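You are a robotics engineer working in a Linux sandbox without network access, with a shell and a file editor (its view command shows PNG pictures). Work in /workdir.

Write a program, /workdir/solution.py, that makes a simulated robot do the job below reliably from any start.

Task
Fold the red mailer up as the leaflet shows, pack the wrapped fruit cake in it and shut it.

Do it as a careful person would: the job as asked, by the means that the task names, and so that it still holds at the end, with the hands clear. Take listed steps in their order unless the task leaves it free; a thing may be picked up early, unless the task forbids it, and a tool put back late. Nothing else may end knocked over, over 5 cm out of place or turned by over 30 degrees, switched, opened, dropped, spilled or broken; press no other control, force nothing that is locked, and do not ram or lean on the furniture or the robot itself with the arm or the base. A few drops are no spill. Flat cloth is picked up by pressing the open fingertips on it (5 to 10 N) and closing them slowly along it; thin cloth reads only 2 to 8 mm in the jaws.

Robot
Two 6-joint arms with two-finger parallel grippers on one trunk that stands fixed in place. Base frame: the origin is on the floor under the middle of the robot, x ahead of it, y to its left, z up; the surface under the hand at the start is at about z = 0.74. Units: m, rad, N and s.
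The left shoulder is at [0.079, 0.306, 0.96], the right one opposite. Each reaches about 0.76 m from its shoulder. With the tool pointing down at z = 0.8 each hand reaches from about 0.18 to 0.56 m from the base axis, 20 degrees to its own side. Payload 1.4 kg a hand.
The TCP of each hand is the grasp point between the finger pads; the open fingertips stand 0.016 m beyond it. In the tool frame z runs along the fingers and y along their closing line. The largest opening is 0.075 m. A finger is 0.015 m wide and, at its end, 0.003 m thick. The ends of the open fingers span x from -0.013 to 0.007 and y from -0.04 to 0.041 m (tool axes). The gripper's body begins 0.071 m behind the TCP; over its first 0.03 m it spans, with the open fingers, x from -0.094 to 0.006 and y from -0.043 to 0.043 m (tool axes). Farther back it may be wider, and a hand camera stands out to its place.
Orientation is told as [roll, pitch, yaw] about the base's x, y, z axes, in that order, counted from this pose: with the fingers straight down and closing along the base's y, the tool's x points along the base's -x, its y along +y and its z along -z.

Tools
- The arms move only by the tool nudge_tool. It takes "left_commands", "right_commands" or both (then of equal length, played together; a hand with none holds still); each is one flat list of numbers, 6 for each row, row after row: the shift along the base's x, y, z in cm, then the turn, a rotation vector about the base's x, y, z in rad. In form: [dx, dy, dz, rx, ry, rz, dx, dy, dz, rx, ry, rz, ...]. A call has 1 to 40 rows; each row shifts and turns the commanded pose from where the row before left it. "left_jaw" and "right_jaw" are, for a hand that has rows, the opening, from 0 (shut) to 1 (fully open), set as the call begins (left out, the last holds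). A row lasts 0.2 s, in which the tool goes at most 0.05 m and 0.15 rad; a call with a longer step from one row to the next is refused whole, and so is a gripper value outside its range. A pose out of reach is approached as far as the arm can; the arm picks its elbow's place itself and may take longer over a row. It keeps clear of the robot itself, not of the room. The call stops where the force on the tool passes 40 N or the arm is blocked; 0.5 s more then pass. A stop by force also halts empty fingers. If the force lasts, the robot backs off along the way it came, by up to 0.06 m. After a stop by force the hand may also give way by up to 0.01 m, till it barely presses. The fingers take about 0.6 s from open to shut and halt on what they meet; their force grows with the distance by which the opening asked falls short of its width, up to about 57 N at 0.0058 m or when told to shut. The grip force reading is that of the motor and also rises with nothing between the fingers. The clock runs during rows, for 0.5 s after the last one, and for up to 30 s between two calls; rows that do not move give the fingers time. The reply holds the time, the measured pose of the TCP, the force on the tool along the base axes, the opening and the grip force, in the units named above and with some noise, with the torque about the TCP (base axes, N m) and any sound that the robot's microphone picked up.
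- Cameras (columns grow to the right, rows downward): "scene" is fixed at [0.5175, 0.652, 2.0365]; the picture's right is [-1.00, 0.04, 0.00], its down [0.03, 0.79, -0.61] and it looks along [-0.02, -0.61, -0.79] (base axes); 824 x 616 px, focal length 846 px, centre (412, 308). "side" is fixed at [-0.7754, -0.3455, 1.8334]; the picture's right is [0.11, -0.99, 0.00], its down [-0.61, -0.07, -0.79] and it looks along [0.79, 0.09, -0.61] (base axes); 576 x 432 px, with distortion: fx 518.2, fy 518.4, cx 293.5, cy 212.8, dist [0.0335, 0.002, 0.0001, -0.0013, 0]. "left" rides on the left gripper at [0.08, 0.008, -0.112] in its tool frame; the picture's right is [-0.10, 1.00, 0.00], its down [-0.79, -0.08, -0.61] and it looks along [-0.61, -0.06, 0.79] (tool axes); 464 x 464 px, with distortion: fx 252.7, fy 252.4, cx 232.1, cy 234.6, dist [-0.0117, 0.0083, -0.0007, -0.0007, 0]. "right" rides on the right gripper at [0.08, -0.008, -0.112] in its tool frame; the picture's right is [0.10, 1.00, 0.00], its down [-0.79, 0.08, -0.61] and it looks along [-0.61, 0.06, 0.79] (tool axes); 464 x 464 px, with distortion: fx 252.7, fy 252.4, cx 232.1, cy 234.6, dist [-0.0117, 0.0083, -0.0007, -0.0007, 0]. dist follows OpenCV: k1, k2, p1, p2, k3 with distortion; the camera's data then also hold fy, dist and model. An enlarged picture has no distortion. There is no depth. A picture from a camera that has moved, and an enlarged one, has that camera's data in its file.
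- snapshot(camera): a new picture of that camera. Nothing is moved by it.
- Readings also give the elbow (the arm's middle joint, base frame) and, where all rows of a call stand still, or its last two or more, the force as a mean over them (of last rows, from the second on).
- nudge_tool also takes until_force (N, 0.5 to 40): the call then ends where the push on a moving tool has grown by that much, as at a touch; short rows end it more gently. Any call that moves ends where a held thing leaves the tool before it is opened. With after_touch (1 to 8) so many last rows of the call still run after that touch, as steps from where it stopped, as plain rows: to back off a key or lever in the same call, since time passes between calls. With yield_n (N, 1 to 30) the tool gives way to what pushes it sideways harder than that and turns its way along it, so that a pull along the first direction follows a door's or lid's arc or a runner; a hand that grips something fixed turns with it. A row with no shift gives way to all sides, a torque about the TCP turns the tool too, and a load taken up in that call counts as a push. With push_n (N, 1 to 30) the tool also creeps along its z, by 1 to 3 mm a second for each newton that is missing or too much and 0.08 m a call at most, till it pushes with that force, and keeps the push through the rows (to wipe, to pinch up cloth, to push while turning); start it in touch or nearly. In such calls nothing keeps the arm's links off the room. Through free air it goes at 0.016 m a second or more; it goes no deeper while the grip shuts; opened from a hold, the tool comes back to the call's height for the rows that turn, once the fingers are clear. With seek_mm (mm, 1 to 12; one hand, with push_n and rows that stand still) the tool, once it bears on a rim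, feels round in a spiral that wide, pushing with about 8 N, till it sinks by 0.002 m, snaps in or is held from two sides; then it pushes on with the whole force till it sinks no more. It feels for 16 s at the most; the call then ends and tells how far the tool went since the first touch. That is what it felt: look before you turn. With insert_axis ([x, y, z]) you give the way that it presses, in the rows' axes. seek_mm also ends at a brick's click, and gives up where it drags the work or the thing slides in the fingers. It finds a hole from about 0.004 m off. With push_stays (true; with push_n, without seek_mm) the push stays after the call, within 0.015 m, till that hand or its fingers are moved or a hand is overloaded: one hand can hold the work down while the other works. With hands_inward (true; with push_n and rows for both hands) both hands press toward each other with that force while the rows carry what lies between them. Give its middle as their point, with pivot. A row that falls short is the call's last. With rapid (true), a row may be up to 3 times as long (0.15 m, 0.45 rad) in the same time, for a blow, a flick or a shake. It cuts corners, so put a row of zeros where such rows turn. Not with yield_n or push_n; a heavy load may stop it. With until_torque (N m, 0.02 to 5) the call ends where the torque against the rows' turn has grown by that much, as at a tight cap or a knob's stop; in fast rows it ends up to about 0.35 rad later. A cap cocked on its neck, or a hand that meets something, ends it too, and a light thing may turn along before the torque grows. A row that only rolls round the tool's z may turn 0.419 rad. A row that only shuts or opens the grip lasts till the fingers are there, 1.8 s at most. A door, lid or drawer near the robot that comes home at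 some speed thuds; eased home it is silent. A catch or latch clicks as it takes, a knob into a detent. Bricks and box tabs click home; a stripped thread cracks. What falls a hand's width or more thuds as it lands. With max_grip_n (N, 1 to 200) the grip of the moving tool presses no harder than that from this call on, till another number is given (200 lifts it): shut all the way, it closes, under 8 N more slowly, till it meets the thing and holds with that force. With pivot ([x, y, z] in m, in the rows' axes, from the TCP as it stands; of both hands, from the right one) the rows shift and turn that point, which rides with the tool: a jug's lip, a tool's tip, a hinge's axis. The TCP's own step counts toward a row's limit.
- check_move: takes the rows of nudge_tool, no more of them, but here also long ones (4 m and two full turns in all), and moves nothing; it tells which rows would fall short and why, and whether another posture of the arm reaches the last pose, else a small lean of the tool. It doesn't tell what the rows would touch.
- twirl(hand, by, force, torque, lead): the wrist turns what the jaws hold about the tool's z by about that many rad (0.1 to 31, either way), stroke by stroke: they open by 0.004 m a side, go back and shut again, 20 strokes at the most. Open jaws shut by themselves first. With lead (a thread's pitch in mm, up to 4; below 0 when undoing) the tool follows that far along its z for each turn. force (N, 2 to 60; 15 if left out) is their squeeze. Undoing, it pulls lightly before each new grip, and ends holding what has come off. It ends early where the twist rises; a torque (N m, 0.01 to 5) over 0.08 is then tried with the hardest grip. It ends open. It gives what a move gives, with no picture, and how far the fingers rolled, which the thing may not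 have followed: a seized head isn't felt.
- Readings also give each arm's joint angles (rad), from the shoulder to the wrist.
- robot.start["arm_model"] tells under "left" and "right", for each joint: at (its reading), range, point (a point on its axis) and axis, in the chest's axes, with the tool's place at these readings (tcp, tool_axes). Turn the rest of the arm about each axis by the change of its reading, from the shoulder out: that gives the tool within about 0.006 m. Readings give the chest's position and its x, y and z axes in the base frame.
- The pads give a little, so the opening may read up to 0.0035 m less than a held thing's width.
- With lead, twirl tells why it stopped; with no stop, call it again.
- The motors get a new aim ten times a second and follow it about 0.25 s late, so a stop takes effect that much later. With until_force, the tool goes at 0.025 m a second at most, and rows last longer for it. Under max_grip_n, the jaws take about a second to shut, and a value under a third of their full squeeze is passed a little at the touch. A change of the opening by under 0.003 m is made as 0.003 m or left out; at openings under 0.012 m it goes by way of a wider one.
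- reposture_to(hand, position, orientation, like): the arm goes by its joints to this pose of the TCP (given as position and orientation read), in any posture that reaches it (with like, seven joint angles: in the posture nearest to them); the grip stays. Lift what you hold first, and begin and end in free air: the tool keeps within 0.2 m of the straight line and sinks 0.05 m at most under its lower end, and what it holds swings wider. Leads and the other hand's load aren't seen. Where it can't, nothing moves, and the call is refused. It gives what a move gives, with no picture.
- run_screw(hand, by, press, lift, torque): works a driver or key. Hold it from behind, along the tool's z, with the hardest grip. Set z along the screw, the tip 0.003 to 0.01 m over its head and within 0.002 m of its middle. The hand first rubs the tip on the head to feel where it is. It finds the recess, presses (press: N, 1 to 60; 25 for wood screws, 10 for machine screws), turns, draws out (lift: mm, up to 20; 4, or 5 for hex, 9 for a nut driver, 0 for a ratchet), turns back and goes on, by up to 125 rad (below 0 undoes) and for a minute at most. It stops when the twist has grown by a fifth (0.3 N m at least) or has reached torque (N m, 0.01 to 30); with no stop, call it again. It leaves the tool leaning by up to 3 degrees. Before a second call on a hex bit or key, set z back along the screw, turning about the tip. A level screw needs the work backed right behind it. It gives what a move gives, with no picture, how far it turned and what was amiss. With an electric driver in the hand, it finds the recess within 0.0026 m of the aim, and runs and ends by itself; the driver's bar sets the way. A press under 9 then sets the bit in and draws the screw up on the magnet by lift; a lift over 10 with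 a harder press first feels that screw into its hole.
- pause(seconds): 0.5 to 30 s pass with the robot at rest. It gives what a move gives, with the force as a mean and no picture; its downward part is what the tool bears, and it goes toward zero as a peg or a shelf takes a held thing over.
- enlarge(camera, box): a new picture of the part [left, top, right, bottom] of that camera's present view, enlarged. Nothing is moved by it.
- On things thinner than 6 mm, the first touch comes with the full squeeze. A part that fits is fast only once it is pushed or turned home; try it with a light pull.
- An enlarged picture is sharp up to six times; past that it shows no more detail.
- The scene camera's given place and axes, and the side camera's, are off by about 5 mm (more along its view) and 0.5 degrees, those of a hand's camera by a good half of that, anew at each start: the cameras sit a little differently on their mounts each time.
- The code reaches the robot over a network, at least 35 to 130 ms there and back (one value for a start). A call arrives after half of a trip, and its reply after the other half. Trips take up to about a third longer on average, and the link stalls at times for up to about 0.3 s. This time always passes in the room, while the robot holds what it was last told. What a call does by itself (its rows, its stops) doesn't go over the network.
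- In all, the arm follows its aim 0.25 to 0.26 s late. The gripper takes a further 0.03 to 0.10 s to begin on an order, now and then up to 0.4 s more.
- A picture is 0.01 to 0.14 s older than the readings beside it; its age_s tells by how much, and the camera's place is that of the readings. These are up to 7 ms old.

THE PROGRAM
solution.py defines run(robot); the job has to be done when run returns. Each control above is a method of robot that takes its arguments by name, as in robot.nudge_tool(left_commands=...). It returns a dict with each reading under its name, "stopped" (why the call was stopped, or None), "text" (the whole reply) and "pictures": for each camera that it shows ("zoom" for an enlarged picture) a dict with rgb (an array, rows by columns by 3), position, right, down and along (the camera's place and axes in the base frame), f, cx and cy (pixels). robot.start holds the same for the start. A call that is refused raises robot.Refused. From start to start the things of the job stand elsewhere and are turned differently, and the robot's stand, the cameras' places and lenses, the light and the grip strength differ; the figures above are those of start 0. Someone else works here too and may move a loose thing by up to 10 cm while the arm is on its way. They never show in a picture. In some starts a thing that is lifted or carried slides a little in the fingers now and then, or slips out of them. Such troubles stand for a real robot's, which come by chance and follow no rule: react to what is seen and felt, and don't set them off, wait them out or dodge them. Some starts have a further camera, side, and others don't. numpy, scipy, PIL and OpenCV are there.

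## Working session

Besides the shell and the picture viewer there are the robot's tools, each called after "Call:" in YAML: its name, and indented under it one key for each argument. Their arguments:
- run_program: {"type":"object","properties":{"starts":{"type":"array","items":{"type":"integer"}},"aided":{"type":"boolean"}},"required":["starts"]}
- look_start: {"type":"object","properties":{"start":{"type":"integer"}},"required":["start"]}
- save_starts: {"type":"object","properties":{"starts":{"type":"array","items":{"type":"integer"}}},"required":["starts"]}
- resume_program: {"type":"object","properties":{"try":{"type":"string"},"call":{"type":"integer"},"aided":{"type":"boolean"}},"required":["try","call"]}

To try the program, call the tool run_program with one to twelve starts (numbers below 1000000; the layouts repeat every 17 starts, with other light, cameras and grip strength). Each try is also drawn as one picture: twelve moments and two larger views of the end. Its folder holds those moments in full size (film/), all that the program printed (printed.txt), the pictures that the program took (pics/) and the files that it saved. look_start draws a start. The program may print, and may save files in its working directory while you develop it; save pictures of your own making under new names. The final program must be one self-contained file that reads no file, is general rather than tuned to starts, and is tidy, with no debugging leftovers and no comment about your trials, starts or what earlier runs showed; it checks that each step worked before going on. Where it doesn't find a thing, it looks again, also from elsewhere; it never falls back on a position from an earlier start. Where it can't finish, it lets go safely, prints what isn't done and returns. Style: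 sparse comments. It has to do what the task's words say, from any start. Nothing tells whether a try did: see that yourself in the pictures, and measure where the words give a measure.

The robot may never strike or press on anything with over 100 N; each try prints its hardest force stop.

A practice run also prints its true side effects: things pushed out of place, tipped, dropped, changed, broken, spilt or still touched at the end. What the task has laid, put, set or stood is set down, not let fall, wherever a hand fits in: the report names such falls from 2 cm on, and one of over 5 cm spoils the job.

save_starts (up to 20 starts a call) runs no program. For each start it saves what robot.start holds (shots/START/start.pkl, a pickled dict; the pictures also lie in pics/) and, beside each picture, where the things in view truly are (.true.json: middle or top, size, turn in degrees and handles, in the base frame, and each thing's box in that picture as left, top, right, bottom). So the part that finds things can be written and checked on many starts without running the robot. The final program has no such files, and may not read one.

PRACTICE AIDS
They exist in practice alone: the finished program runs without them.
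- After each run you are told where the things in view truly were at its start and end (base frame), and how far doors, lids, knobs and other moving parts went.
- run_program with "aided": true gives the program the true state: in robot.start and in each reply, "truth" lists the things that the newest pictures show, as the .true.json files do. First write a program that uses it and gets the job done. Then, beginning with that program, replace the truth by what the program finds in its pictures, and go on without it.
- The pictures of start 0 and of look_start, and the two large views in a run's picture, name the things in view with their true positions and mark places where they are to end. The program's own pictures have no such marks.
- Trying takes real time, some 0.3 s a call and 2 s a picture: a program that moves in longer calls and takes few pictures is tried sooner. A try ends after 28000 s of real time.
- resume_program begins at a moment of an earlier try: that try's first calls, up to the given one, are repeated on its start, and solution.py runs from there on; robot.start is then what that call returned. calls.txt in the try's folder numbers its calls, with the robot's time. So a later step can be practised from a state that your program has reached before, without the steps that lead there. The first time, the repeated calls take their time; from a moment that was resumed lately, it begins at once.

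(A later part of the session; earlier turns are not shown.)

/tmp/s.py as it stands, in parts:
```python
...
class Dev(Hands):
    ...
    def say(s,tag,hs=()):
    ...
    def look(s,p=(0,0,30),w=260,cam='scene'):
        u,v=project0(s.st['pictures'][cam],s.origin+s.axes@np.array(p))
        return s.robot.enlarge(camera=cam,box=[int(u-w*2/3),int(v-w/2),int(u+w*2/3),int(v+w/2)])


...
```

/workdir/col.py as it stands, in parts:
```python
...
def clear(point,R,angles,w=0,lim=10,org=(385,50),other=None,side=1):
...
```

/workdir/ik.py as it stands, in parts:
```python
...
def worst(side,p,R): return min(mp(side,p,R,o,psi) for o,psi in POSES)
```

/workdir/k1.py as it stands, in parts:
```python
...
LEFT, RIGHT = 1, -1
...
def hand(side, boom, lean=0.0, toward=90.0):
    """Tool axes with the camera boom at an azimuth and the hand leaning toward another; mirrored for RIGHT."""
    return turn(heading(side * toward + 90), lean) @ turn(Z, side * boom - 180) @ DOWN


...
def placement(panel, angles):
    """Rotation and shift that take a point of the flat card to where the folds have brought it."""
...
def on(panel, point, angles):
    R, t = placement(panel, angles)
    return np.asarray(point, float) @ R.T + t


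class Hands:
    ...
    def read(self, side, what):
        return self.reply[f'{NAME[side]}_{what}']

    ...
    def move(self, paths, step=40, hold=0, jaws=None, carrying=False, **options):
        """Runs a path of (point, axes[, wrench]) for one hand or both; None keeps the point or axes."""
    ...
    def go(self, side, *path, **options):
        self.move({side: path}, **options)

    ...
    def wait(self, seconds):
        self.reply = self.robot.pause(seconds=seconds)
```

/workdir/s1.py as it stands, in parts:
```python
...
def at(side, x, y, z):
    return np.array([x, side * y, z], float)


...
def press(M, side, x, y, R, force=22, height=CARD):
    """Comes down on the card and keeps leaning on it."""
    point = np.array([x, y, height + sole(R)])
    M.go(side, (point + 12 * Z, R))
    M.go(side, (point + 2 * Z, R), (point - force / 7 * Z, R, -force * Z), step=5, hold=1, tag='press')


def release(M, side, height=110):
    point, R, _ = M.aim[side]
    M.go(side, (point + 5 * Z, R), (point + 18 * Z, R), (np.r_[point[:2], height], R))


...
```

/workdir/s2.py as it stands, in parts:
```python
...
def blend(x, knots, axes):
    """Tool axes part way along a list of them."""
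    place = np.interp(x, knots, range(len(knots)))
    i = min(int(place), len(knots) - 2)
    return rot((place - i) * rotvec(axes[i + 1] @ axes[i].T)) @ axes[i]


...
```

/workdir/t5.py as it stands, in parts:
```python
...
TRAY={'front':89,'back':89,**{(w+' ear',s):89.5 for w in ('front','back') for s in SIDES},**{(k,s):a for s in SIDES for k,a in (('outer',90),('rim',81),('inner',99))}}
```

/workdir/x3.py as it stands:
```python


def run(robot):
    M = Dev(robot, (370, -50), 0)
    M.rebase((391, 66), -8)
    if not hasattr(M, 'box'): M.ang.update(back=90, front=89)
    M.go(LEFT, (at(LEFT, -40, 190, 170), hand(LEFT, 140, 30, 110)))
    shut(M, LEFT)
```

```bash
cd /workdir && cat s1.py s2.py s3.py
```

```text
def unit(v):
    return np.asarray(v, float) / np.linalg.norm(v)


def at(side, x, y, z):
    return np.array([x, side * y, z], float)


def park(M, *sides):
    M.move({s: [(np.r_[M.aim[s][0][:2], max(M.aim[s][0][2], 130)], None), (at(s, -70, 230, 230), hand(s, 150))] for s in sides})


def sole(R, opening=0.0):
    """How far the lowest corner of the fingertips lies below their middle."""
    return 6 * abs(R[2, 0]) + (opening / 2 + 3) * abs(R[2, 1])


def press(M, side, x, y, R, force=22, height=CARD):
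    """Comes down on the card and keeps leaning on it."""
    point = np.array([x, y, height + sole(R)])
    M.go(side, (point + 12 * Z, R))
    M.go(side, (point + 2 * Z, R), (point - force / 7 * Z, R, -force * Z), step=5, hold=1, tag='press')


def release(M, side, height=110):
    point, R, _ = M.aim[side]
    M.go(side, (point + 5 * Z, R), (point + 18 * Z, R), (np.r_[point[:2], height], R))


def front_wall(M, top=156):
    R = hand(LEFT, 90, 25)
    y = 78

    def finger(angle, force=4.2):
        angles = {'front': angle}
        normal, along = placement('front', angles)[0][:, 2], placement('front', angles)[0][:, 0]
        if angle < 90:
            point = on('front', (-124, y, 0), angles) - (np.interp(angle, [30, 70], [-1, 4]), 0, np.interp(angle, [30, 70], [20, 14]))
        else:
            point = on('front', (-112, y, -4), angles)
        return point, turn(Y, np.interp(angle, [30, 70], [-20, 0])) @ R, push(force * (normal + along * np.interp(angle, [15, 70], [1.8, 0])))

    start, Rb, _ = finger(0, 0)
    M.move({RIGHT: [((20, -15, 70), hand(RIGHT, 180, 25))], LEFT: [((-130, y + 10, 90), Rb)]}, jaws=0, max_grip_n=200)
    press(M, RIGHT, 20, -15, hand(RIGHT, 180, 25))
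    M.go(LEFT, (start + (-14, 6, 40), Rb))
    M.go(LEFT, (start + (-12, 6, 0), Rb), (start, Rb, 7 * X), step=10, hold=1, tag='edge')
    for a0, a1, n in ((3, 60, 16), (70, top, 12)):
        M.go(LEFT, *[finger(a, np.interp(a, [120, 156], [4.2, 7.5])) for a in np.linspace(a0, a1, n)], tag='arc')
    M.wait(10); M.say('held', SIDES)
    M.go(LEFT, *[finger(a, f) for a, f in ((148, 3), (140, 2), (125, 1.5), (110, 1), (95, 0), (80, 0))], tag='off')
    M.move({s: [(M.aim[s][0] + 5 * Z, None), (np.r_[M.aim[s][0][:2], 100], None)] for s in SIDES}, tag='front done')


def drag(M, goal, yaw):
    c, psi = M.axes.T @ (np.r_[goal, 740] - M.origin), yaw - np.degrees(rotvec(M.axes)[2])
    def where(s, f, z): return turn(Z, psi * f) @ at(s, 0, 95 if s > 0 else 140, z) + c * f
    def spot(s, f, z, P=0, drag=0):
        return where(s, f, z), turn(Z, psi * f) @ hand(s, 150, 10), -P * Z + drag * unit(where(s, f + 0.01, z) - where(s, f, z))
    M.move({s: [spot(s, 0, 60), spot(s, 0, 14)] for s in SIDES}, jaws=0)
    M.move({s: [spot(s, 0, 5), spot(s, 0, 2, 8)] for s in SIDES}, step=5)
    M.move({s: [spot(s, f, 2, 8, 4) for f in np.linspace(0., 1, 10)] for s in SIDES}, hold=2, tag='dragged')
    M.move({s: [spot(s, 1, 2, 8), spot(s, 1, 5), spot(s, 1, 60)] for s in SIDES}, tag='up')


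def take_front(M, side, y, lean=0, force=35):
    """Grips the standing front wall by its faces."""
    angle = M.ang['front']
    R = turn(Y, angle - 90) @ hand(side, 90, lean)
    grip, above = (on('front', (-61.5 - r, side * y, 1.5), M.ang) for r in (24, 85))
    M.go(side, (above, R), jaws=32)
    M.go(side, (grip, R), hold=1)
    M.grip(side, 0, force)
    M.say('gripped', [side])
    return grip, R


def tilted(side, point, R, angle):
    """The pose that tips the card up about the far end of the side panel on this side."""
    pivot, roll = at(side, 0, 238, 0), turn(X, -side * angle)
    return pivot + roll @ (point - pivot), roll @ R


def blend(x, knots, axes):
    """Tool axes part way along a list of them."""
    place = np.interp(x, knots, range(len(knots)))
    i = min(int(place), len(knots) - 2)
    return rot((place - i) * rotvec(axes[i + 1] @ axes[i].T)) @ axes[i]


UNDER_LID = hand(LEFT, 218, 56, 133)


def behind_lid(angle, moment=1.0, y=55, x=None):
    """The left fingertip on the outside of the lid, bending the back wall to this angle."""
    x = x or np.interp(angle, [20, 80, 95, 112], [280, 262, 258, 232])
    angles = {'back': angle, 'lid': min(moment, 1) * np.interp(x, [124, 260], [0, 11])}
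    point = on('lid', (x, y, np.interp(angle, [20, 80, 112], [-20, -14, -3])), angles)
    R = blend(angle, [50, 90, 115, 145], [UNDER_LID, hand(LEFT, 160, 50, 115), hand(LEFT, 105, 14, 70), hand(LEFT, 120, 10, 150)])
    return point, R, moment * 270 / (x - 61.5) * placement('lid', angles)[0][:, 2]


def lift_back_wall(M):
    M.go(LEFT, ((100, 150, 110), hand(LEFT, 180, 40, 133)), ((275, 125, 70), UNDER_LID), ((275, 125, 16), UNDER_LID), jaws=0)
    grip, R = take_front(M, RIGHT, 45)
    M.go(RIGHT, tilted(RIGHT, grip, R, 7), hold=2, tag='tilt')
    M.go(LEFT, ((280, 68, 16), UNDER_LID), step=25, tag='under')
    M.go(RIGHT, (grip, R), step=10, tag='lowered')
    R = turn(Y, 4) @ hand(RIGHT, 90)
    M.go(RIGHT, ((-64, -45, 14), R), jaws=62)
    M.go(RIGHT, ((-64, -45, 7), R), ((-64, -45, 2), R, push(-22 * Z, 32 * X)), step=5, hold=1, tag='pinned')
    M.go(LEFT, *[behind_lid(a) for a in np.linspace(10, 95, 12)], tag='arc')
    M.wait(3)
    M.go(LEFT, *[behind_lid(a, f) for a, f in ((85, 0.8), (70, 0.4), (55, 0), (35, 0))], tag='back')
    release(M, RIGHT)


def crease_back_wall(M, top=156):
    start = M.ang['back'] - 6
    R = hand(RIGHT, 170, 8)
    M.move({RIGHT: [((0, -205, 100), R)], LEFT: [behind_lid(start, 0, 170)]}, jaws=0, max_grip_n=200)
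    press(M, RIGHT, 0, -205, R)
    M.go(LEFT, behind_lid(start, 0), tag='under')
    M.go(LEFT, *[behind_lid(a, np.interp(a, [start, 100], [0, 1])) for a in np.linspace(start, 122, 10)], tag='arc')
    slide = [behind_lid(122, 0.8, x=x) for x in (200, 170, 140, 113)]
    M.go(LEFT, *slide, step=15, tag='slid')
    M.go(LEFT, *[behind_lid(a, np.interp(a, [122, top], [0.9, 1.45]), x=113) for a in np.linspace(126, top, 6)], tag='pressed')
    M.wait(10); M.say('held', SIDES)
    M.go(LEFT, *[behind_lid(a, 0.6, x=113) for a in (148, 140, 130)], *slide[::-1],
         *[behind_lid(a, np.interp(a, [90, 140], [0, 1])) for a in (122, 114, 106, 100, 94, 88, 82, 78)], tag='off')
    M.go(LEFT, behind_lid(78, 0, 170))
    release(M, RIGHT)
    M.say('back done')


def on_ear(M, side, wall, angle, moment=1.0):
    """A fingertip on the outside of an ear, bending it to this angle."""
    ear, sign = (f'{wall} ear', side), 1 if wall == 'back' else -1
    angles = {**M.ang, ear: angle}
    if wall == 'back':
        R = blend(angle, [0, 70, 140], [hand(side, 200, 54, 108), hand(side, 208, 54, 118), hand(side, 222, 54, 138)])
        height = np.interp(angle, [30, 100], [26, 32])
    else:
        R, height = hand(side, 242, 12, 125), 34
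    point = on(ear, (sign * (61.5 + height), side * 141, -4), angles)
    return point, R, moment * 2.1 * placement(ear, angles)[0][:, 2]


def hold_flat(M):
    R = hand(RIGHT, 170, 8)
    M.go(RIGHT, ((0, -205, 100), R), jaws=0, max_grip_n=200)
    press(M, RIGHT, 0, -205, R)


def fold_ear(M, side, wall, top=150):
    start, R, _ = on_ear(M, side, wall, 0, 0)
    room = 20 + 0.8 * max(0, -M.ang.get((f'{wall} ear', side), 0))
    if wall == 'back':
        start = start + room * X
        M.go(side, (at(side, 30, 195, 110), R), (at(side, start[0], 178, 70), R), (at(side, start[0], 160, 35), R), (start, R), tag='at ear')
    else:
        start = start - (room + 8) * X
        M.go(side, (np.r_[start[:2], 100], R), (start, R), tag='at ear')
    M.go(side, *[on_ear(M, side, wall, a, np.interp(a, [-10, 10], [0, 1])) for a in np.linspace(-10, top, 12)], tag='ear')
    M.wait(6)
    path = [on_ear(M, side, wall, a, np.interp(a, [85, top], [0, 1])) for a in np.linspace(top - 10, 70, 6)]
    point, R, _ = path[-1]
    M.go(side, *path, (point - 75 * R[:, 2], R), tag='off')


def square_walls(M):
    """Pushes both walls upright again."""
    R = hand(LEFT, 100, 15, 160)
    low, high = (on('front', (-104, 80, -6), {'front': a}) for a in (50, 95))
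    M.go(LEFT, (np.r_[low[:2], 100], R), (low, R))
    M.go(LEFT, (high, R, 2 * X), hold=12, step=15, tag='squared')
    M.go(LEFT, (low, R), (np.r_[low[:2], 110], R), ((0, 210, 170), hand(LEFT, 170, 40, 120)), behind_lid(58, 0, 175), behind_lid(58, 0), tag='behind')
    M.go(LEFT, *[behind_lid(a, 0.3) for a in (70, 84, 97)], hold=12, tag='squared')
    M.go(LEFT, behind_lid(85, 0), step=8)
    M.go(LEFT, behind_lid(72, 0), behind_lid(72, 0, 180), tag='off')
```

```bash
cd /workdir && cat s4.py s5.py s6.py x1.py; cat fake.py; cat b.sh
```

```text
def inside(side):
    return hand(side, 180, 24, 180)


def hold_floor(M, side):
    M.go(side, ((-35, side * 62, 110), inside(side)), ((-22, side * 62, 45), inside(side)), jaws=0, max_grip_n=200)
    press(M, side, -10, side * 62, inside(side), 12)


def leave_floor(M, side):
    point, R, _ = M.aim[side]
    M.go(side, (point + 5 * Z, R), (point + (-10, 0, 45), R), (point + (-25, 0, 110), R))


def crease_side(M, side, top=64):
    """Rolls the mailer over the foot of a side wall, so that the table bends that wall up."""
    grip, R = take_front(M, side, 68, -12, 200)
    hinge, upright = at(side, 0, 108.2, 0), turn(Y, 90 - M.ang['front'])
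    foot = np.array([-61.5, 0, 1.5])
    grip, R = foot + upright @ (grip - foot), upright @ R

    def rolled(angle, moment):
        roll = turn(X, -side * angle)
        point = hinge + roll @ (grip - hinge)
        return point, roll @ R, push(-4 * Z, hinge - point + 30 * -X * 0) * (1, 1, 1, 1, 0, 0) + np.r_[0, 0, 0, -side * 0.17 * moment, 0, 0]

    M.go(side, rolled(0, 0), tag='upright')
    for a0, a1 in ((8, 30), (38, top)):
        M.go(side, *[rolled(a, 1) for a in np.linspace(a0, a1, 4)], tag='rolled')
    M.wait(8)
    M.go(side, *[rolled(a, a > 40) for a in np.linspace(top - 8, 0, 8)], (grip, R), tag='back')
    M.grip(side, 30)
    M.go(side, (grip + 75 * Z, R), tag='let go')


def roll_path(side):
    """The inner fingertip's way over the top of a side wall, with the force it needs."""
    for a in (25, 35, 47, 60, 75, 88):
        s, c = np.sin(np.radians(a)), np.cos(np.radians(a))
        yield at(side, -8, 108 + 125 * c + np.interp(a, [25, 35, 60], [14, 0, 4]), 125 * s - 20), 1.3 * (a > 30) * at(side, 0, -1, c)
    for a in (0, 20, 40, 60, 80, 100, 115):
        s, c = np.sin(np.radians(a)), np.cos(np.radians(a))
        yield at(side, -8, 106 - 41 * s + 3 * c, 66 + 41 * c + 3 * s), 3.7 * at(side, 0, -c, -s)


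def roll_side(M, side, gap=48):
    R, half = inside(side), at(side, 0, gap / 2 + 1.5, 0)
    path = []
    for i, (point, force) in enumerate(roll_path(side)):
        lean = turn(X, -side * np.interp(i, [2, 6], [25, 0]))
        path.append((point + lean @ half, lean @ R, push(force, -lean @ half)))
    M.go(side, (np.r_[path[0][0][:2], 130], path[0][1]), path[0], jaws=gap, tag='outside')
    M.go(side, *path[1:], step=20, tag='roll')
    for w, z in ((44, 35), (37, 22), (29, 17)):
        M.go(side, (at(side, -8, 110.5 - w / 2, z), R), jaws=w, tag='close')
    M.go(-side, (M.aim[-side][0] + 14 * Z, None))
    M.go(side, (at(side, -8, 104, 19), R), jaws=0, max_grip_n=55, hold=4, tag='squeeze'); st(M, side)
    M.go(side, (at(side, -8, 105, 19), R), jaws=0, max_grip_n=5, hold=3, tag='ease'); st(M, side)
    M.go(side, (at(side, -8, 105, 11), R, -6 * Z), step=2, hold=2, tag='slide'); st(M, side)
    M.go(side, (at(side, -8, 105, 12), R), (at(side, -8, 105, 90), R), jaws=26, max_grip_n=200, tag='up'); st(M, side)
    M.go(side, (at(side, -3, 102.5, 80), R), jaws=0, hold=2)
    M.go(side, (at(side, -3, 102.5, 69), R), (at(side, -3, 102.5, 67), R, -11 * Z), step=5, hold=2, tag='click'); st(M, side)
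    M.go(side, (at(side, -3, 102.5, 72), R), (at(side, -25, 102.5, 120), R), tag='off')


def st(M, s):
    a = M.ang; print('   %.1f %.1f %.1f' % tuple(a.get((k, s), 0) for k in ('outer', 'rim', 'inner')), 'tab', f1(on(('inner', s), (32, s * 242, 1.5), a)))


def pack_cake(M, side, lean=20, depth=20):
    for height in (110, 45, 45, 45, 45, 0):
        centre, yaw = M.axes.T @ (M.cake[0] - M.origin), M.cake[1] - np.degrees(rotvec(M.axes)[2])
        boom = side * (yaw + 180)
        R, grip = hand(side, boom, lean, boom), np.r_[centre[:2], depth]
        M.go(side, (grip + (-height / 3, 0, height), R), jaws=JAWS, step=20); print(M.cake)
    M.grip(side, 0, 5, hold=8); M.say('grip', [side])
    weight = 3.5 * Z
    down = turn(Y, -11) @ hand(side, 90, lean)
    spot = np.array([5, 0, CARD + depth + 5.5])
    M.go(side, (grip + (-20, 0, 80), R, weight), step=20, tag='lifted'); print(M.cake)
    M.go(side, (at(side, -25, 200, 130), down, weight), (spot + (-14, 0, 95), down, weight), step=25, hold=2, tag='over'); print(M.axes.T @ (M.cake[0] - M.origin), M.cake[1:])
    M.go(side, (spot + (-3, 0, 20), down, weight), step=15, hold=1, tag='in'); print(M.axes.T @ (M.cake[0] - M.origin), M.cake[1:])
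    M.go(side, (spot, down), step=6, hold=1, tag='down'); print(M.axes.T @ (M.cake[0] - M.origin), M.cake[1:])
    M.look((0, 0, 80), 300, 'side')
    M.grip(side, 64, hold=3); M.say('open', [side])
    M.go(side, (spot + (-16, 0, 110), down), tag='out'); print(M.axes.T @ (M.cake[0] - M.origin), M.cake[1:])


def on_wing(M, side, angle, moment=1.0):
    """A fingertip on the outside of a lid wing, bending it to this angle."""
    wing = ('wing', side)
    angles = {**M.ang, wing: angle, 'lid': 8 * moment * np.cos(np.radians(angle))}
    R = blend(angle, [0, 70], [hand(side, 228, 42, 122), hand(side, 232, 34, 122)])
    return on(wing, (180, side * 139, -5), angles), R, moment * 3.5 * placement(wing, angles)[0][:, 2]


def fold_wing(M, side, top=152):
    grip, held = take_front(M, -side, 45, 25)
    M.go(-side, (grip, held, -8 * Z), tag='holding')
    start, R, _ = on_wing(M, side, 0, 0)
    M.go(side, (at(side, 10, 190, 140), R), (at(side, 78, 172, 122), R), (start + 11 * X, R), jaws=0, tag='at wing')
    for a0, a1 in ((0, 60), (75, top)):
        M.go(side, *[on_wing(M, side, a, min(1, a / 12)) for a in np.linspace(a0, a1, 6)], tag='wing')
    M.wait(8); M.say('held', SIDES)
    path = [on_wing(M, side, a, np.interp(a, [85, top], [0, 1])) for a in np.linspace(top - 10, 70, 6)]
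    point, R, _ = path[-1]
    M.go(side, *path, (at(side, -20, 190, 150), R), tag='off')
    M.go(-side, (grip, held))
    M.grip(-side, 26)
    M.go(-side, (grip - 75 * held[:, 2], held), tag='let go')


def run(robot):
    M = Dev(robot, (370, -50), 0)
    park(M, LEFT, RIGHT)
    c = np.array([632 - 370, 167 + 50, 14.]); R = hand(LEFT, 200, 30, 200)
    M.go(LEFT, (c + 80 * Z, R), (c, R), jaws=JAWS, hold=2)
    M.grip(LEFT, 0, 5, hold=8)
    d = np.array([250, 410, 14.]); R2 = hand(LEFT, 180, 30, 180)
    M.go(LEFT, (c + 25 * Z, R, 3.5 * Z), (d + 25 * Z, R2, 3.5 * Z), step=20, hold=1, tag='carry'); print(M.cake)
    M.go(LEFT, (d, R2), step=8, hold=1, tag='down')
    M.grip(LEFT, JAWS); M.go(LEFT, (d + 90 * Z, R2)); print(M.cake)
    for k in range(2):
        M.rebase(); drag(M, (385, 81), 0)
    M.rebase((385, 81), 0); print(M.origin)
    front_wall(M)
"""dry run of solution.py with ideal arms: python3 fake.py START"""
from lib0 import *
import sys,runpy,os,copy
class Refused(Exception): pass
class Fake:
    Refused=Refused
    def __init__(s,i):
        s.start=pickle.load(open(f'/workdir/shots/{i}/start.pkl','rb')); s.arm={h:Arm(s.start,h) for h in ('left','right')}
        s.r={k:v for k,v in s.start.items() if k not in('pictures','arm_model')}; s.r['truth']=[]; s.r['text']=''; s.r['stopped']=None
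        s.cmd={h:pose(s.r,h) for h in s.arm}; s.q={h:joints(s.r,h) for h in s.arm}; s.n=0
    def nudge_tool(s,**k):
        s.n+=1
        for h in s.arm:
            rows=np.reshape(k.get(h+'_commands',[]),(-1,6)); assert len(rows)<=40
            for w in rows:
                if np.linalg.norm(w[:3])>5 or np.linalg.norm(w[3:])>0.15: raise Refused('long row')
                p,R=s.cmd[h]; s.cmd[h]=(p+w[:3]/100,rot(w[3:])@R); s.q[h],e=s.arm[h].ik(*s.cmd[h],s.q[h])
                if e>0.001: print('FAKE: unreachable',h,s.n,e)
            p,R=s.cmd[h]; s.r[h+'_position']=list(p); s.r[h+'_orientation']=list(Ro.from_matrix(R@DOWN).as_euler('xyz'))
            q=np.zeros(7); q[IDX]=s.q[h]; s.r[h+'_joint angles']=list(q)
            if h+'_jaw' in k: s.r[h+'_opening']=max(k[h+'_jaw']*0.075,0.065 if 'max_grip_n' in k else 0)
        return dict(s.r)
    def pause(s,**k): return dict(s.r)
    def enlarge(s,**k): return {'pictures':{'zoom':s.start['pictures']['scene']}}
    def snapshot(s,camera): return {'pictures':{camera:s.start['pictures'][camera]}}
os.makedirs('/tmp/fk',exist_ok=True); os.chdir('/tmp/fk')
runpy.run_path('/workdir/solution.py')['run'](Fake(int(sys.argv[1]) if sys.argv[1:] else 2))
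cat k1.py st2.py dev.py "$@" > solution.py
```

```bash
cd /workdir && sh b.sh s1.py s2.py s3.py s4.py s5.py s6.py s7.py x3.py && python3 fake.py 2 | tail -20
```

```text
press r[-6 -141 33] e[-6 -36 -33] F[0 0 -1] w65.0/0 ba=90 fr=89
behind l[90 62 194] e[0 0 0] F[0 0 1] w0.0/0
lid l[-1 62 172] e[-6 0 -2] F[0 0 1] w0.0/0
lid l[-51 8 125] e[-5 1 -3] F[0 0 1] w0.0/0
lid l[-101 -20 75] e[-2 0 -1] F[0 0 1] w0.0/0
flap l[-73 -22 46] e[11 -2 2] F[0 0 1] w0.0/0
flap l[-51 -22 75] e[17 -2 6] F[0 0 1] w0.0/0
flap l[-39 -22 90] e[15 -2 5] F[0 0 1] w0.0/0
flap l[-45 -22 71] e[13 -2 3] F[0 0 1] w0.0/0
off l[-70 -20 135] e[0 0 0] F[0 0 1] w0.0/0
down l[-47 20 70] e[-2 0 -2] F[0 0 1] w0.0/0
shut l[-56 18 62] e[-8 -2 -6] F[0 0 1] w0.0/0
eased l[-48 20 85] e[0 0 0] F[0 0 1] w0.0/0
up l[-70 60 160] e[0 0 0] F[0 0 1] w0.0/0
end
```

Call:
resume_program:
  try: "058_start2"
  call: 201
  aided: true

```text
start 2: the program ran to its end; ended at 527 s after 21 calls; force stops 0; side effects: none; picture: runs/060_start2/film.png
truly, at the start (base frame, m): red mailer middle [0.37, -0.065, 0.741], turned -117.0 degrees; wrapped fruit cake middle [0.632, 0.167, 0.759], turned 20.0 degrees; red mailer inside top [0.374, -0.066, 0.743], turned -117.0 degrees; red mailer left front ear middle [0.35, 0.095, 0.741], turned to -0.0 degrees (shut 90.0, open 0.0); red mailer right outer wall middle [0.306, -0.189, 0.741], turned to 0.0 degrees (shut 90.0, open 0.0); red mailer right front ear middle [0.228, -0.14, 0.741], turned to -0.0 degrees (shut 90.0, open 0.0); red mailer right wall top middle [0.29, -0.22, 0.741], turned to 0.0 degrees (shut 90.0, open 0.0); red mailer front wall middle [0.288, -0.022, 0.741], turned to 0.0 degrees (shut 90.0, open 0.0); red mailer right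 inner wall middle [0.275, -0.25, 0.741], turned to 0.0 degrees (shut 90.0, open 0.0); red mailer right back ear middle [0.391, -0.224, 0.741], turned to 0.0 degrees (shut 90.0, open 0.0); red mailer left outer wall middle [0.435, 0.06, 0.741], turned to 0.0 degrees (shut 90.0, open 0.0); red mailer left wall top middle [0.451, 0.091, 0.741], turned to 0.0 degrees (shut 90.0, open 0.0); red mailer back wall middle [0.453, -0.107, 0.741], turned to -0.0 degrees (shut 90.0, open 0.0); red mailer left inner wall middle [0.466, 0.121, 0.741], turned to 0.0 degrees (shut 90.0, open 0.0); red mailer right lid wing middle [0.48, -0.256, 0.741], turned to 0.0 degrees (shut 90.0, open 0.0); red mailer lid middle [0.534, -0.149, 0.741], turned to -0.0 degrees (shut 90.0, open 0.0)
truly, at the end (base frame, m): red mailer middle [0.396, 0.073, 0.741], turned -102.0 degrees; wrapped fruit cake middle [0.399, 0.071, 0.762], turned -102.0 degrees; red mailer inside top [0.4, 0.072, 0.743], turned -102.0 degrees; red mailer right lid wing middle [0.372, -0.021, 0.819], turned to 92.1 degrees (shut 90.0, open 0.0); red mailer tuck flap middle [0.331, 0.087, 0.879], turned to 17.1 degrees (shut 90.0, open 0.0); red mailer right wall top middle [0.373, -0.03, 0.805], turned to 82.2 degrees (shut 90.0, open 0.0); red mailer right inner wall middle [0.374, -0.026, 0.774], turned to 97.1 degrees (shut 90.0, open 0.0); red mailer right outer wall middle [0.373, -0.033, 0.773], turned to 89.6 degrees (shut 90.0, open 0.0); red mailer right front ear middle [0.34, -0.023, 0.771], turned to 89.6 degrees (shut 90.0, open 0.0); red mailer right back ear middle [0.406, -0.037, 0.771], turned to 89.6 degrees (shut 90.0, open 0.0); red mailer lid middle [0.406, 0.07, 0.838], turned to 55.1 degrees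 (shut 90.0, open 0.0); red mailer left lid wing middle [0.413, 0.169, 0.819], turned to 88.2 degrees (shut 90.0, open 0.0); red mailer left wall top middle [0.418, 0.175, 0.805], turned to 80.7 degrees (shut 90.0, open 0.0); red mailer front wall middle [0.336, 0.086, 0.773], turned to 90.7 degrees (shut 90.0, open 0.0); red mailer back wall middle [0.455, 0.06, 0.773], turned to 91.2 degrees (shut 90.0, open 0.0); red mailer left inner wall middle [0.418, 0.172, 0.775], turned to 98.6 degrees (shut 90.0, open 0.0)
truly, parts that move: red mailer left front ear turns from 90 (shut) to 0 (open) degrees: -0 at the start, -0 to -0 on the way, -0 at the end; red mailer right outer wall turns from 90 (shut) to 0 (open) degrees: 0 at the start, 0 to 90.4 on the way, 89.6 at the end; red mailer right front ear turns from 90 (shut) to 0 (open) degrees: -0 at the start, -0 to 90 on the way, 89.6 at the end; red mailer right wall top turns from 90 (shut) to 0 (open) degrees: 0 at the start, 0 to 82.2 on the way, 82.2 at the end; red mailer front wall turns from 90 (shut) to 0 (open) degrees: 0 at the start, 0 to 91.2 on the way, 90.7 at the end; red mailer right inner wall turns from 90 (shut) to 0 (open) degrees: 0 at the start, 0 to 97.2 on the way, 97.1 at the end; red mailer right back ear turns from 90 (shut) to 0 (open) degrees: 0 at the start, 0 to 90 on the way, 89.6 at the end; red mailer left outer wall turns from 90 (shut) to 0 (open) degrees: 0 at the start, 0 to 89.6 on the way, 89.6 at the end
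press r[-4 -111 61] e[-4 -6 -5] F[-1 -5 25] w0.0/40 box[0 0 1] -0/0 Lr=81 Li=99 Lo=90 Lw=88 fr=91 Rw=92 Rr=82 Ro=90 Rfe=90 Ri=97 Rbe=90 ba=89
behind l[92 59 193] e[2 -3 -1] F[-1 0 -1] w0.0/40
lid l[9 61 175] e[4 -1 0] F[1 1 2] w0.0/40 li=26 ba=91 fl=2
lid l[-43 5 128] e[3 -2 0] F[0 1 1] w0.0/39 li=58
lid l[-96 -23 77] e[4 -3 1] F[0 0 2] w0.0/40 li=84
flap l[-87 -21 44] e[-3 -1 0] F[-7 -1 6] w0.0/39 li=87 fl=42
flap l[-58 -22 71] e[10 -2 2] F[-1 0 0] w0.0/40 box[7 0 1] -2/0 fl=20
flap l[-40 -23 90] e[14 -3 5] F[-1 1 1] w0.0/40 li=77
flap l[-43 -24 72] e[15 -4 5] F[0 1 2] w0.0/40 li=86 fl=19
off l[-67 -20 135] e[3 0 0] F[1 1 -1] w0.0/40 box[7 1 1] -2/0 li=57
down l[-48 21 70] e[-3 1 -2] F[-2 1 2] w0.0/40 li=86
shut l[-50 20 66] e[-2 0 -2] F[1 0 2] w0.0/40 li=88
eased l[-47 20 85] e[1 0 0] F[-1 1 0] w0.0/40 li=79
up l[-69 60 160] e[1 0 0] F[0 0 -1] w0.0/40 li=55
end
```

```bash
cd /workdir && ls runs/060_start2 runs/060_start2/pics runs/060_start2/film; cat runs/060_start2/calls.txt | tail -25
```

```text
runs/060_start2:
calls.txt
film
film.png
pics
printed.txt
solution.py

runs/060_start2/film:
00_470s.png
01_470s.png
02_495s.png
03_495s.png
04_495s.png
05_495s.png
06_527s.png
07_527s.png
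08_527s.png
09_527s.png
10_527s.png
11_527s.png

runs/060_start2/pics:
270_zoom.json
270_zoom.png
198 466.8 s nudge_tool
199 467.8 s nudge_tool
200 469.6 s nudge_tool
201 470.6 s nudge_tool
202 472.6 s nudge_tool
203 475.1 s nudge_tool
204 475.9 s nudge_tool
205 478.3 s nudge_tool
206 480.7 s nudge_tool
207 482.5 s nudge_tool
208 485.1 s nudge_tool
209 486.9 s nudge_tool
210 488.9 s nudge_tool
211 490.8 s nudge_tool
212 492.1 s nudge_tool
213 493.6 s nudge_tool
214 493.7 s enlarge
215 495.1 s nudge_tool
216 498.3 s nudge_tool
217 500.5 s nudge_tool
218 501.6 s nudge_tool
219 512.2 s pause
220 514.8 s nudge_tool
221 516.0 s nudge_tool
222 526.6 s pause
```

View /workdir/runs/060_start2/film.png

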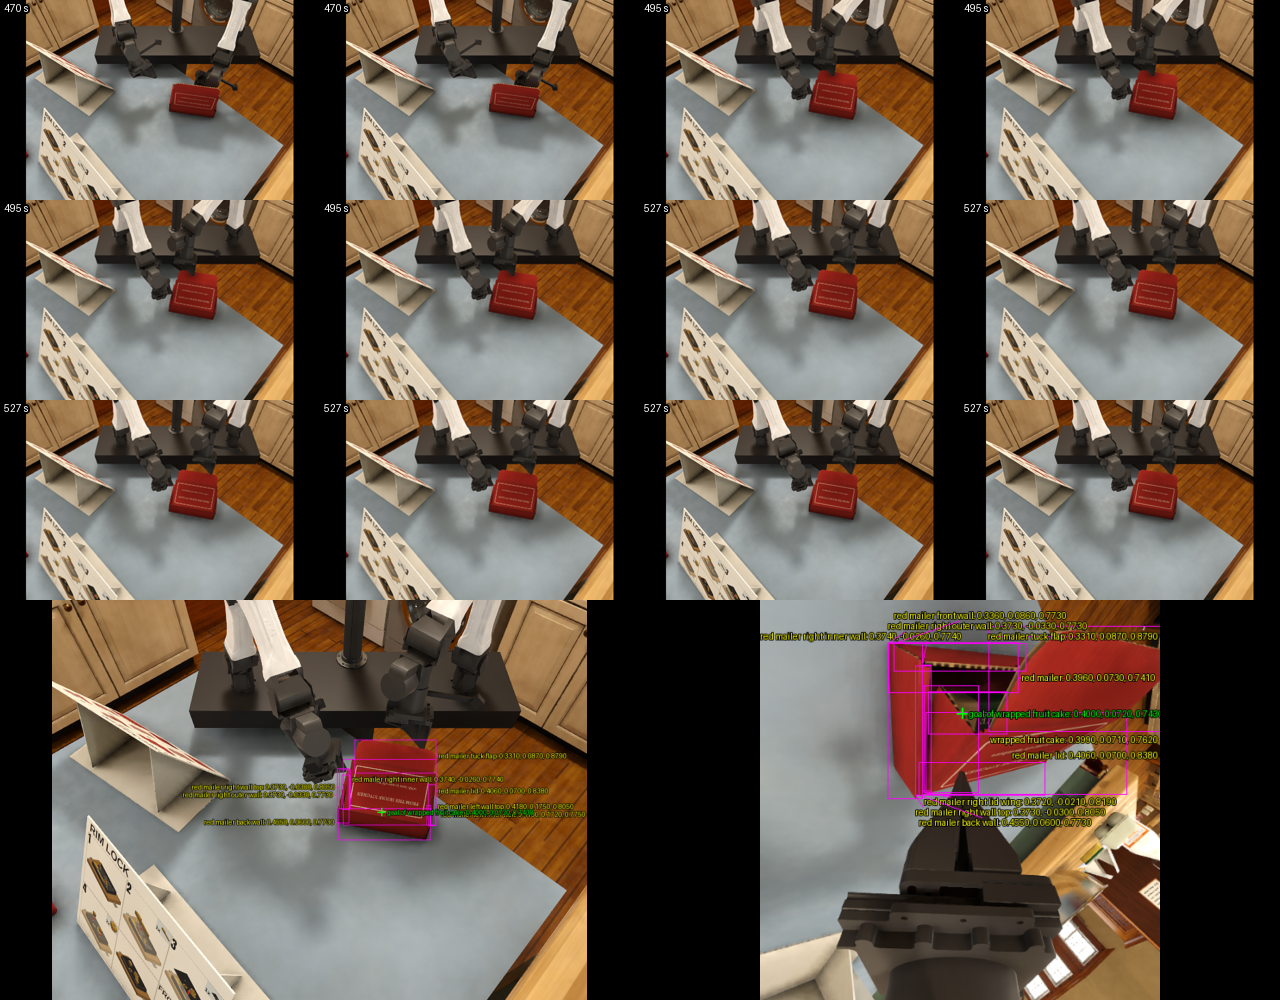

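```bash
cd /workdir && cat ik.py col.py t5.py t6.py
```

```text
import pickle,numpy as np
exec(open('k1.py').read())
st=pickle.load(open('shots/2/start.pkl','rb'))
AR={s:Arm(st,s) for s in SIDES}
def marg(side,p,R,org=(385,50)):
    a=AR[side]; q=a.solve(np.r_[org,740]+np.array(p,float),R)
    return -9 if q is None else round(np.degrees(a.margin(q)))
def qq(side,p,R,org=(385,50)):
    a=AR[side]; a2=a.limits.copy(); a.limits=a2*0+[-9,9]; q=a.solve(np.r_[org,740]+np.array(p,float),R); a.limits=a2
    return None if q is None else np.round(np.degrees(q))
def qp(side,p,R,org=(385,50),psi=0):
    T=turn(Z,psi); return qq(side,T@np.array(p,float),T@R,org)
def mp(side,p,R,org=(385,50),psi=0):
    T=turn(Z,psi); return marg(side,T@np.array(p,float),T@R,org)
POSES=[((x,y),psi) for x in (378,402) for y in (-50,85) for psi in (-10,8)]
def worst(side,p,R): return min(mp(side,p,R,o,psi) for o,psi in POSES)
"""clearances of the hand from the card; exec after k1"""
def hand_points(w=0.0):
    P=[]
    for z in np.r_[np.arange(16,-62,-3.0)]:
        t=np.interp(-z,[-16,10,48,62],[3,7,25,27]); x0=np.interp(-z,[-16,30,47],[-6,-50,-95])
        for x in np.linspace(x0,6,max(3,int((6-x0)/4))):
            for sg in (1,-1):
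                for y in (w/2,w/2+t): P.append((x,sg*y,z))
    hy=max(43,w/2+30)
    for x in np.linspace(-94,6,21):
        for y in np.linspace(-hy,hy,19):
            for z in (-62,-72,-82): P.append((x,y,z))
    for z in np.arange(-82,-190,-6):
        for a in np.arange(0,6.28,0.25): P.append((-44+32*np.cos(a),32*np.sin(a),z))
    for x in np.arange(-15,100,5):
        for y in (-18,0,18) if x>65 else (-6,6):
            for z in (-97,-111,-125): P.append((x,y,z))
    return np.array(P)-(0,0,16)
BALL=np.array([v for v in np.random.RandomState(0).randn(160,3)]); BALL/=np.linalg.norm(BALL,axis=1)[:,None]
def wrist_points(side,p,R,orgs=((385,-50),(385,85))):
    o=[np.zeros((0,3))]
    for org in orgs:
        q=AR[side].solve(np.r_[org,740]+np.array(p,float),R)
        if q is None: continue
        P=AR[side].chain(q)[2]-np.r_[org,740]
        o+=[P[4]+52*BALL,P[3]+45*BALL,P[5]+40*BALL,P[3]*.75+P[2]*.25+38*BALL]
    return np.vstack(o)
def sn(k): return k if isinstance(k,str) else 'RL'[k[1]>0]+' '+k[0]
def poly_dist(Q,poly):
    poly=np.array(poly,float); a=poly; b=np.roll(poly,-1,0); d=b-a
    t=np.clip(((Q[:,None]-a)*d).sum(2)/np.maximum((d*d).sum(1),1e-9),0,1); D=np.linalg.norm(Q[:,None]-a-t[...,None]*d,axis=2).min(1)
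    cr=((a[:,1]>Q[:,None,1])!=(b[:,1]>Q[:,None,1]))&(Q[:,None,0]<a[:,0]+(Q[:,None,1]-a[:,1])*d[:,0]/np.where(d[:,1]==0,1e-9,d[:,1]))
    return np.where(cr.sum(1)%2==1,0,D)
def clear(point,R,angles,w=0,lim=10,org=(385,50),other=None,side=1):
    H=hand_points(w); W=H@R.T+point; o=[]
    V=wrist_points(side,point,R); W=np.vstack([W,V]); H=np.vstack([H,0*V-999])
    for k in PANELS:
        Q,t=placement(k,angles); L=(W-t)@Q; near=np.abs(L[:,2]-1.5)<lim+2
        if not near.any(): continue
        d=np.hypot(poly_dist(L[near,:2],PANELS[k][3]),np.maximum(np.abs(L[near,2]-1.5)-1.5,0)); i=d.argmin()
        if d[i]<lim:
            up=-H[near][d<d[i]+0.7,2]; o.append('%s %.0f@%d-%d'%(sn(k),d[i],up.min(),up.max()))
    if W[:,2].min()<lim: o.append('table %.0f@%d'%(W[:,2].min(),-H[W[:,2].argmin(),2]))
    B=W[H[:,0]>-900]+np.r_[org,0]; d=np.hypot(np.maximum(B[:,0]-170,0),np.maximum(np.abs(B[:,2]-100)-25,0)).min()
    if d<lim+10: o.append('shelf %.0f'%d)
    if other is not None:
        from scipy.spatial import cKDTree
        d=cKDTree(hand_points(other[2] if len(other)>2 else 0)@other[1].T+other[0]).query(W)[0].min()
        if d<40: o.append('OTHER %.0f'%d)
    return '; '.join(o)
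def reach(side,p,R): return worst(side,p,R)
from scipy.spatial import cKDTree
def card_cloud(angles,keys):
    P=[]
    for k in keys:
        poly=np.array(PANELS[k][3],float); lo,hi=poly.min(0),poly.max(0)
        G=np.stack(np.meshgrid(np.arange(lo[0],hi[0],3.),np.arange(lo[1],hi[1],3.)),-1).reshape(-1,2); G=G[poly_dist(G,poly)==0]
        E=np.vstack([np.linspace(a,b,int(np.linalg.norm(a-b)/2)+2) for a,b in zip(poly,np.roll(poly,-1,0))])
        G=np.vstack([G,E]); P.append(on(k,np.c_[G,np.full(len(G),1.5)],angles))
    return np.vstack(P)
def candidates(booms=range(45,271,15),leans=(0,12,24,34,44,54,62),step=20):
    return [(b,l,t) for b in booms for l in leans for t in (range(0,360,step) if l else [90])]
def best_path(side,way,w=0,cands=None,smooth=0.06,want=16,extra=None,free=22,wt=4):
    """way: list of (point, angles, target panels, other hand or None)"""
    C=cands or candidates(); RS=np.array([hand(side,*c) for c in C]); H=hand_points(w); H=H[np.r_[np.arange(0,len(H),4)]]; up=-H[:,2]
    cost=[]
    for n,(p,angles,target,other) in enumerate(way):
        T=cKDTree(card_cloud(angles,[k for k in PANELS if k not in target])); T2=cKDTree(card_cloud(angles,target)) if target else None
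        T3=cKDTree(hand_points(other[2] if len(other)>2 else 0)@other[1].T+other[0]) if other else None
        c=np.full(len(C),1e3)
        for i,R in enumerate(RS):
            W=H@R.T+p
            if W[up>8,2].min()<3: continue
            m=99
            for o,psi in POSES[::-1]:
                m=min(m,mp(side,p,R,o,psi))
                if m<5: break
            if m<5: continue
            need=np.minimum(want,4+up*0.25)
            v=max(0,(need-T.query(W,distance_upper_bound=30)[0]+1.5).max())**2/8+max(0,18-m)**2/30+max(0,(need-W[:,2]).max())**2/8
            if T2: v+=max(0,(np.minimum(want,wt+(up-free)*0.2)-T2.query(W,distance_upper_bound=30)[0]+1.5)[up>free].max())**2/6
            if T3: v+=max(0,30-T3.query(W,distance_upper_bound=40)[0].min())**2/30
            v+=max(0,20-np.hypot(np.maximum(W[:,0]+375-170,0),np.maximum(np.abs(W[:,2]-100)-25,0)).min())**2/10
            V=wrist_points(side,p,R)[::2]; v+=max(0,want-min(T.query(V,distance_upper_bound=30)[0].min(),T2.query(V,distance_upper_bound=30)[0].min() if T2 else 99))**2/8
            c[i]=v+C[i][1]*0.004+(extra(n,R) if extra else 0)
        cost.append(c)
    q=Rotation.from_matrix(RS).as_quat(); D=(2*np.degrees(np.arccos(np.clip(np.abs(q@q.T),0,1)))*smooth)**2/3
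    acc=cost[0]; back=[]
    for c in cost[1:]:
        S=acc[:,None]+D; back.append(S.argmin(0)); acc=S.min(0)+c
    i=acc.argmin(); out=[i]
    for b in back[::-1]: i=b[i]; out.append(i)
    out=out[::-1]
    for i,c,(p,angles,target,other) in zip(out,cost,way): print(np.round(p),C[i],'cost %.1f'%c[i],'reach',reach(side,p,RS[i]),clear(p,RS[i],angles,w,lim=14,other=other,side=side))
    return [C[i] for i in out]
exec(open('ik.py').read()); exec(open('col.py').read())
for f in ('s1.py','s2.py','s3.py','s4.py'): exec(open(f).read())
TRAY={'front':89,'back':89,**{(w+' ear',s):89.5 for w in ('front','back') for s in SIDES},**{(k,s):a for s in SIDES for k,a in (('outer',90),('rim',81),('inner',99))}}
exec(open('t5.py').read()); exec(open('s7.py').read())
W={**TRAY,('wing',1):90,('wing',-1):90}
o=(np.array([0,-105,69.]),hand(RIGHT,180,34,100))
print(worst(LEFT,(85,140,190),on_lid(LEFT,0)[1]))
for a in (0,10,20,30,40,50,60,70,80,88):
    p,R,_=on_lid(LEFT,a); print(a,p.round(),worst(LEFT,p,R),clear(p,R,{**W,'lid':a},other=o))
for l,f in ((88,32),(85,62),(62,110)):
    p,R,_=on_flap(LEFT,l,f,0); print(p.round(),worst(LEFT,p,R),clear(p,R,{**W,'lid':l,'flap':f},other=o))
```

```bash
cd /workdir
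cat > t6.py <<'E'
exec(open('t5.py').read()); exec(open('s7.py').read())
W={**TRAY,('wing',1):90,('wing',-1):90}
for c in ((90,25,90),(180,30,90),(180,34,100),(100,30,100),(135,30,90),(160,30,80),(180,40,90)):
    o=(np.array([57,-15,68.]),hand(RIGHT,*c))
    print(c,worst(RIGHT,*o),clear(*o,{**W,'lid':58,'flap':110},side=-1))
    for wc in ((90,14,180),(90,25,130)):
      print('   ',wc,[ (worst(LEFT,p,hand(LEFT,*wc)),clear(np.array(p),hand(LEFT,*wc),{**W,'lid':l,'flap':f},other=o)) for p,l,f in (((-92,5,44),87,45),((-53,5,86),60,110))])
E
python3 t6.py
```

```text
(90, 25, 90) 27 back 1@0-0; lid 0@0-9
    (90, 14, 180) [(39, 'flap 0@0-0'), (30, 'lid 10@36-39; flap 2@0-0')]
    (90, 25, 130) [(29, 'flap 0@0-3'), (41, 'flap 1@0-0')]
(180, 30, 90) 24 back 2@0-0; lid 0@0-9
    (90, 14, 180) [(39, 'flap 0@0-0; OTHER 29'), (30, 'lid 10@36-39; flap 2@0-0; OTHER 2')]
    (90, 25, 130) [(29, 'flap 0@0-3'), (41, 'flap 1@0-0; OTHER 13')]
(180, 34, 100) 46 back 2@0-0; lid 0@0-12
    (90, 14, 180) [(39, 'flap 0@0-0; OTHER 24'), (30, 'lid 10@36-39; flap 2@0-0; OTHER 1')]
    (90, 25, 130) [(29, 'flap 0@0-3; OTHER 28'), (41, 'flap 1@0-0; OTHER 8')]
(100, 30, 100) 44 back 2@0-0; lid 0@0-9
    (90, 14, 180) [(39, 'flap 0@0-0'), (30, 'lid 10@36-39; flap 2@0-0; OTHER 35')]
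    (90, 25, 130) [(29, 'flap 0@0-3'), (41, 'flap 1@0-0')]
(135, 30, 90) 23 back 3@0-0; lid 0@0-9
    (90, 14, 180) [(39, 'flap 0@0-0'), (30, 'lid 10@36-39; flap 2@0-0; OTHER 35')]
    (90, 25, 130) [(29, 'flap 0@0-3'), (41, 'flap 1@0-0')]
(160, 30, 80) -9 back 2@0-0; lid 0@0-6
    (90, 14, 180) [(39, 'flap 0@0-0'), (30, 'lid 10@36-39; flap 2@0-0; OTHER 6')]
    (90, 25, 130) [(29, 'flap 0@0-3'), (41, 'flap 1@0-0; OTHER 35')]
(180, 40, 90) 40 back 1@0-0; lid 0@0-12
    (90, 14, 180) [(39, 'flap 0@0-0; OTHER 36'), (30, 'lid 10@36-39; flap 2@0-0; OTHER 4')]
    (90, 25, 130) [(29, 'flap 0@0-3'), (41, 'flap 1@0-0; OTHER 22')]
```

```bash
cd /workdir && cat > s7.py <<'E'


def hold_rim(M, side):
    R = hand(side, 180, 34, 100)
    M.go(side, (at(side, -20, 150, 130), R), (at(side, 0, 112, 90), R), jaws=0, max_grip_n=200)
    press(M, side, 0, side * 105, R, 24, 66.5)


def on_lid(side, angle, moment=1.0):
    """A fingertip on the outside of the lid, on its way out to the tuck flap."""
    angles = {'back': 90, 'lid': angle}
    place = at(side, np.interp(angle, [0, 40, 70, 86], [254, 246, 250, 288]), np.interp(angle, [35, 75], [62, 0]), np.interp(angle, [0, 25], [-15, -4]))
    R = blend(angle, [20, 65, 88], [hand(side, 160, 50, 112), hand(side, 110, 25, 140), hand(side, 90, 18, 165)])
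    return on('lid', place, angles), R, moment * 260 / (place[0] - 124.6) * placement('lid', angles)[0][:, 2]


FLAP_WAY = ((-100, 55, 2.5, -6.5), (-93, 44, 8, -4), (-85, 43, 10, 0), (-76, 50, 9.5, 1), (-69, 66, 8, 1),
            (-61, 87, 7.5, 0.5), (-53, 87, 7, 0), (-55, 70, 7, -1.5))


def shut(M, side):
    hold_rim(M, -side)
    start, R, _ = on_lid(side, 0, 0)
    M.go(side, (at(side, 0, 200, 170), R), (at(side, 85, 140, 190), R), (start + 12 * X, R), jaws=0, tag='behind')
    for a0, a1 in ((0, 30), (38, 62), (68, 88)):
        M.go(side, *[on_lid(side, a, min(1, a / 10)) for a in np.linspace(a0, a1, 5)], step=25, tag='lid')
    release(M, -side, 100)
    H = hand(-side, 95, 28, 95)
    M.go(-side, (at(-side, 57, 110, 110), H), (at(-side, 57, 10, 95), H))
    press(M, -side, 57, -side * 10, H, 16, 66.5)
    spot, R = M.aim[-side][0], M.aim[side][1]
    for x, z, ahead, up in FLAP_WAY:
        M.move({side: [((x, 0, z), R, (ahead, 0, up))], -side: [(spot, H, (-0.7 * ahead, 0, -16))]}, step=10, hold=1, tag='flap')
    M.look((0, 0, 60), 300, 'side')
    M.move({side: [((-58, 0, 70), R), ((-70, 0, 78), R)], -side: [(spot, H, -16 * Z)]}, step=5, tag='eased')
    M.go(side, ((-75, 0, 145), R), tag='off')
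    M.go(side, ((-35, 0, 145), R), ((-45, 0, 72), R, -2 * Z), step=10, tag='down')
    release(M, -side, 130)
    M.go(side, ((-48, 0, 67), R, -8 * Z), step=5, tag='shut')
    M.wait(10)
    M.go(side, ((-48, 0, 72), R), ((-48, 0, 85), R), step=2, tag='eased')
    M.go(side, (at(side, -70, 60, 160), R), tag='up')
    M.wait(10); M.say('end')
E
sh b.sh s1.py s2.py s3.py s4.py s5.py s6.py s7.py x3.py && python3 fake.py 2 | tail -20 | cut -c1-100
```

```text
behind l[90 62 194] e[0 0 0] F[0 0 1] w0.0/0
lid l[-1 62 172] e[-6 0 -2] F[0 0 1] w0.0/0
lid l[-51 21 125] e[-5 1 -3] F[0 0 1] w0.0/0
lid l[-104 0 75] e[-2 0 -1] F[0 0 1] w0.0/0
press r[47 -29 47] e[-10 -19 -20] F[0 0 -1] w65.0/0
flap l[-100 -1 53] e[0 -1 -2] F[0 0 1] w0.0/0 r[40 -29 46] e[-17 -19 -21] F[0 0 -1] w65.0/0
flap l[-74 -3 51] e[19 -3 7] F[0 0 1] w0.0/0 r[26 -29 45] e[-31 -19 -22] F[0 0 -1] w65.0/0
flap l[-56 -4 56] e[29 -4 13] F[0 0 1] w0.0/0 r[21 -29 45] e[-36 -19 -22] F[0 0 -1] w65.0/0
flap l[-48 -3 63] e[28 -3 13] F[0 0 1] w0.0/0 r[22 -29 45] e[-35 -19 -22] F[0 0 -1] w65.0/0
flap l[-45 -3 77] e[24 -3 11] F[0 0 1] w0.0/0 r[26 -29 45] e[-31 -19 -22] F[0 0 -1] w65.0/0
flap l[-39 -2 97] e[22 -2 10] F[0 0 1] w0.0/0 r[27 -29 45] e[-30 -19 -22] F[0 0 -1] w65.0/0
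flap l[-33 -2 96] e[20 -2 9] F[0 0 1] w0.0/0 r[29 -29 45] e[-28 -19 -22] F[0 0 -1] w65.0/0
flap l[-36 -2 78] e[19 -2 8] F[0 0 1] w0.0/0 r[29 -29 45] e[-28 -19 -22] F[0 0 -1] w65.0/0
eased l[-70 0 78] e[0 0 0] F[0 0 1] w0.0/0 r[47 -29 47] e[-10 -19 -20] F[0 0 -1] w65.0/0
off l[-75 0 145] e[0 0 0] F[0 0 1] w0.0/0
down l[-47 0 70] e[-2 0 -2] F[0 0 1] w0.0/0
shut l[-58 0 60] e[-10 0 -7] F[0 0 1] w0.0/0
eased l[-48 0 85] e[0 0 0] F[0 0 1] w0.0/0
up l[-70 60 160] e[0 0 0] F[0 0 1] w0.0/0
end
```

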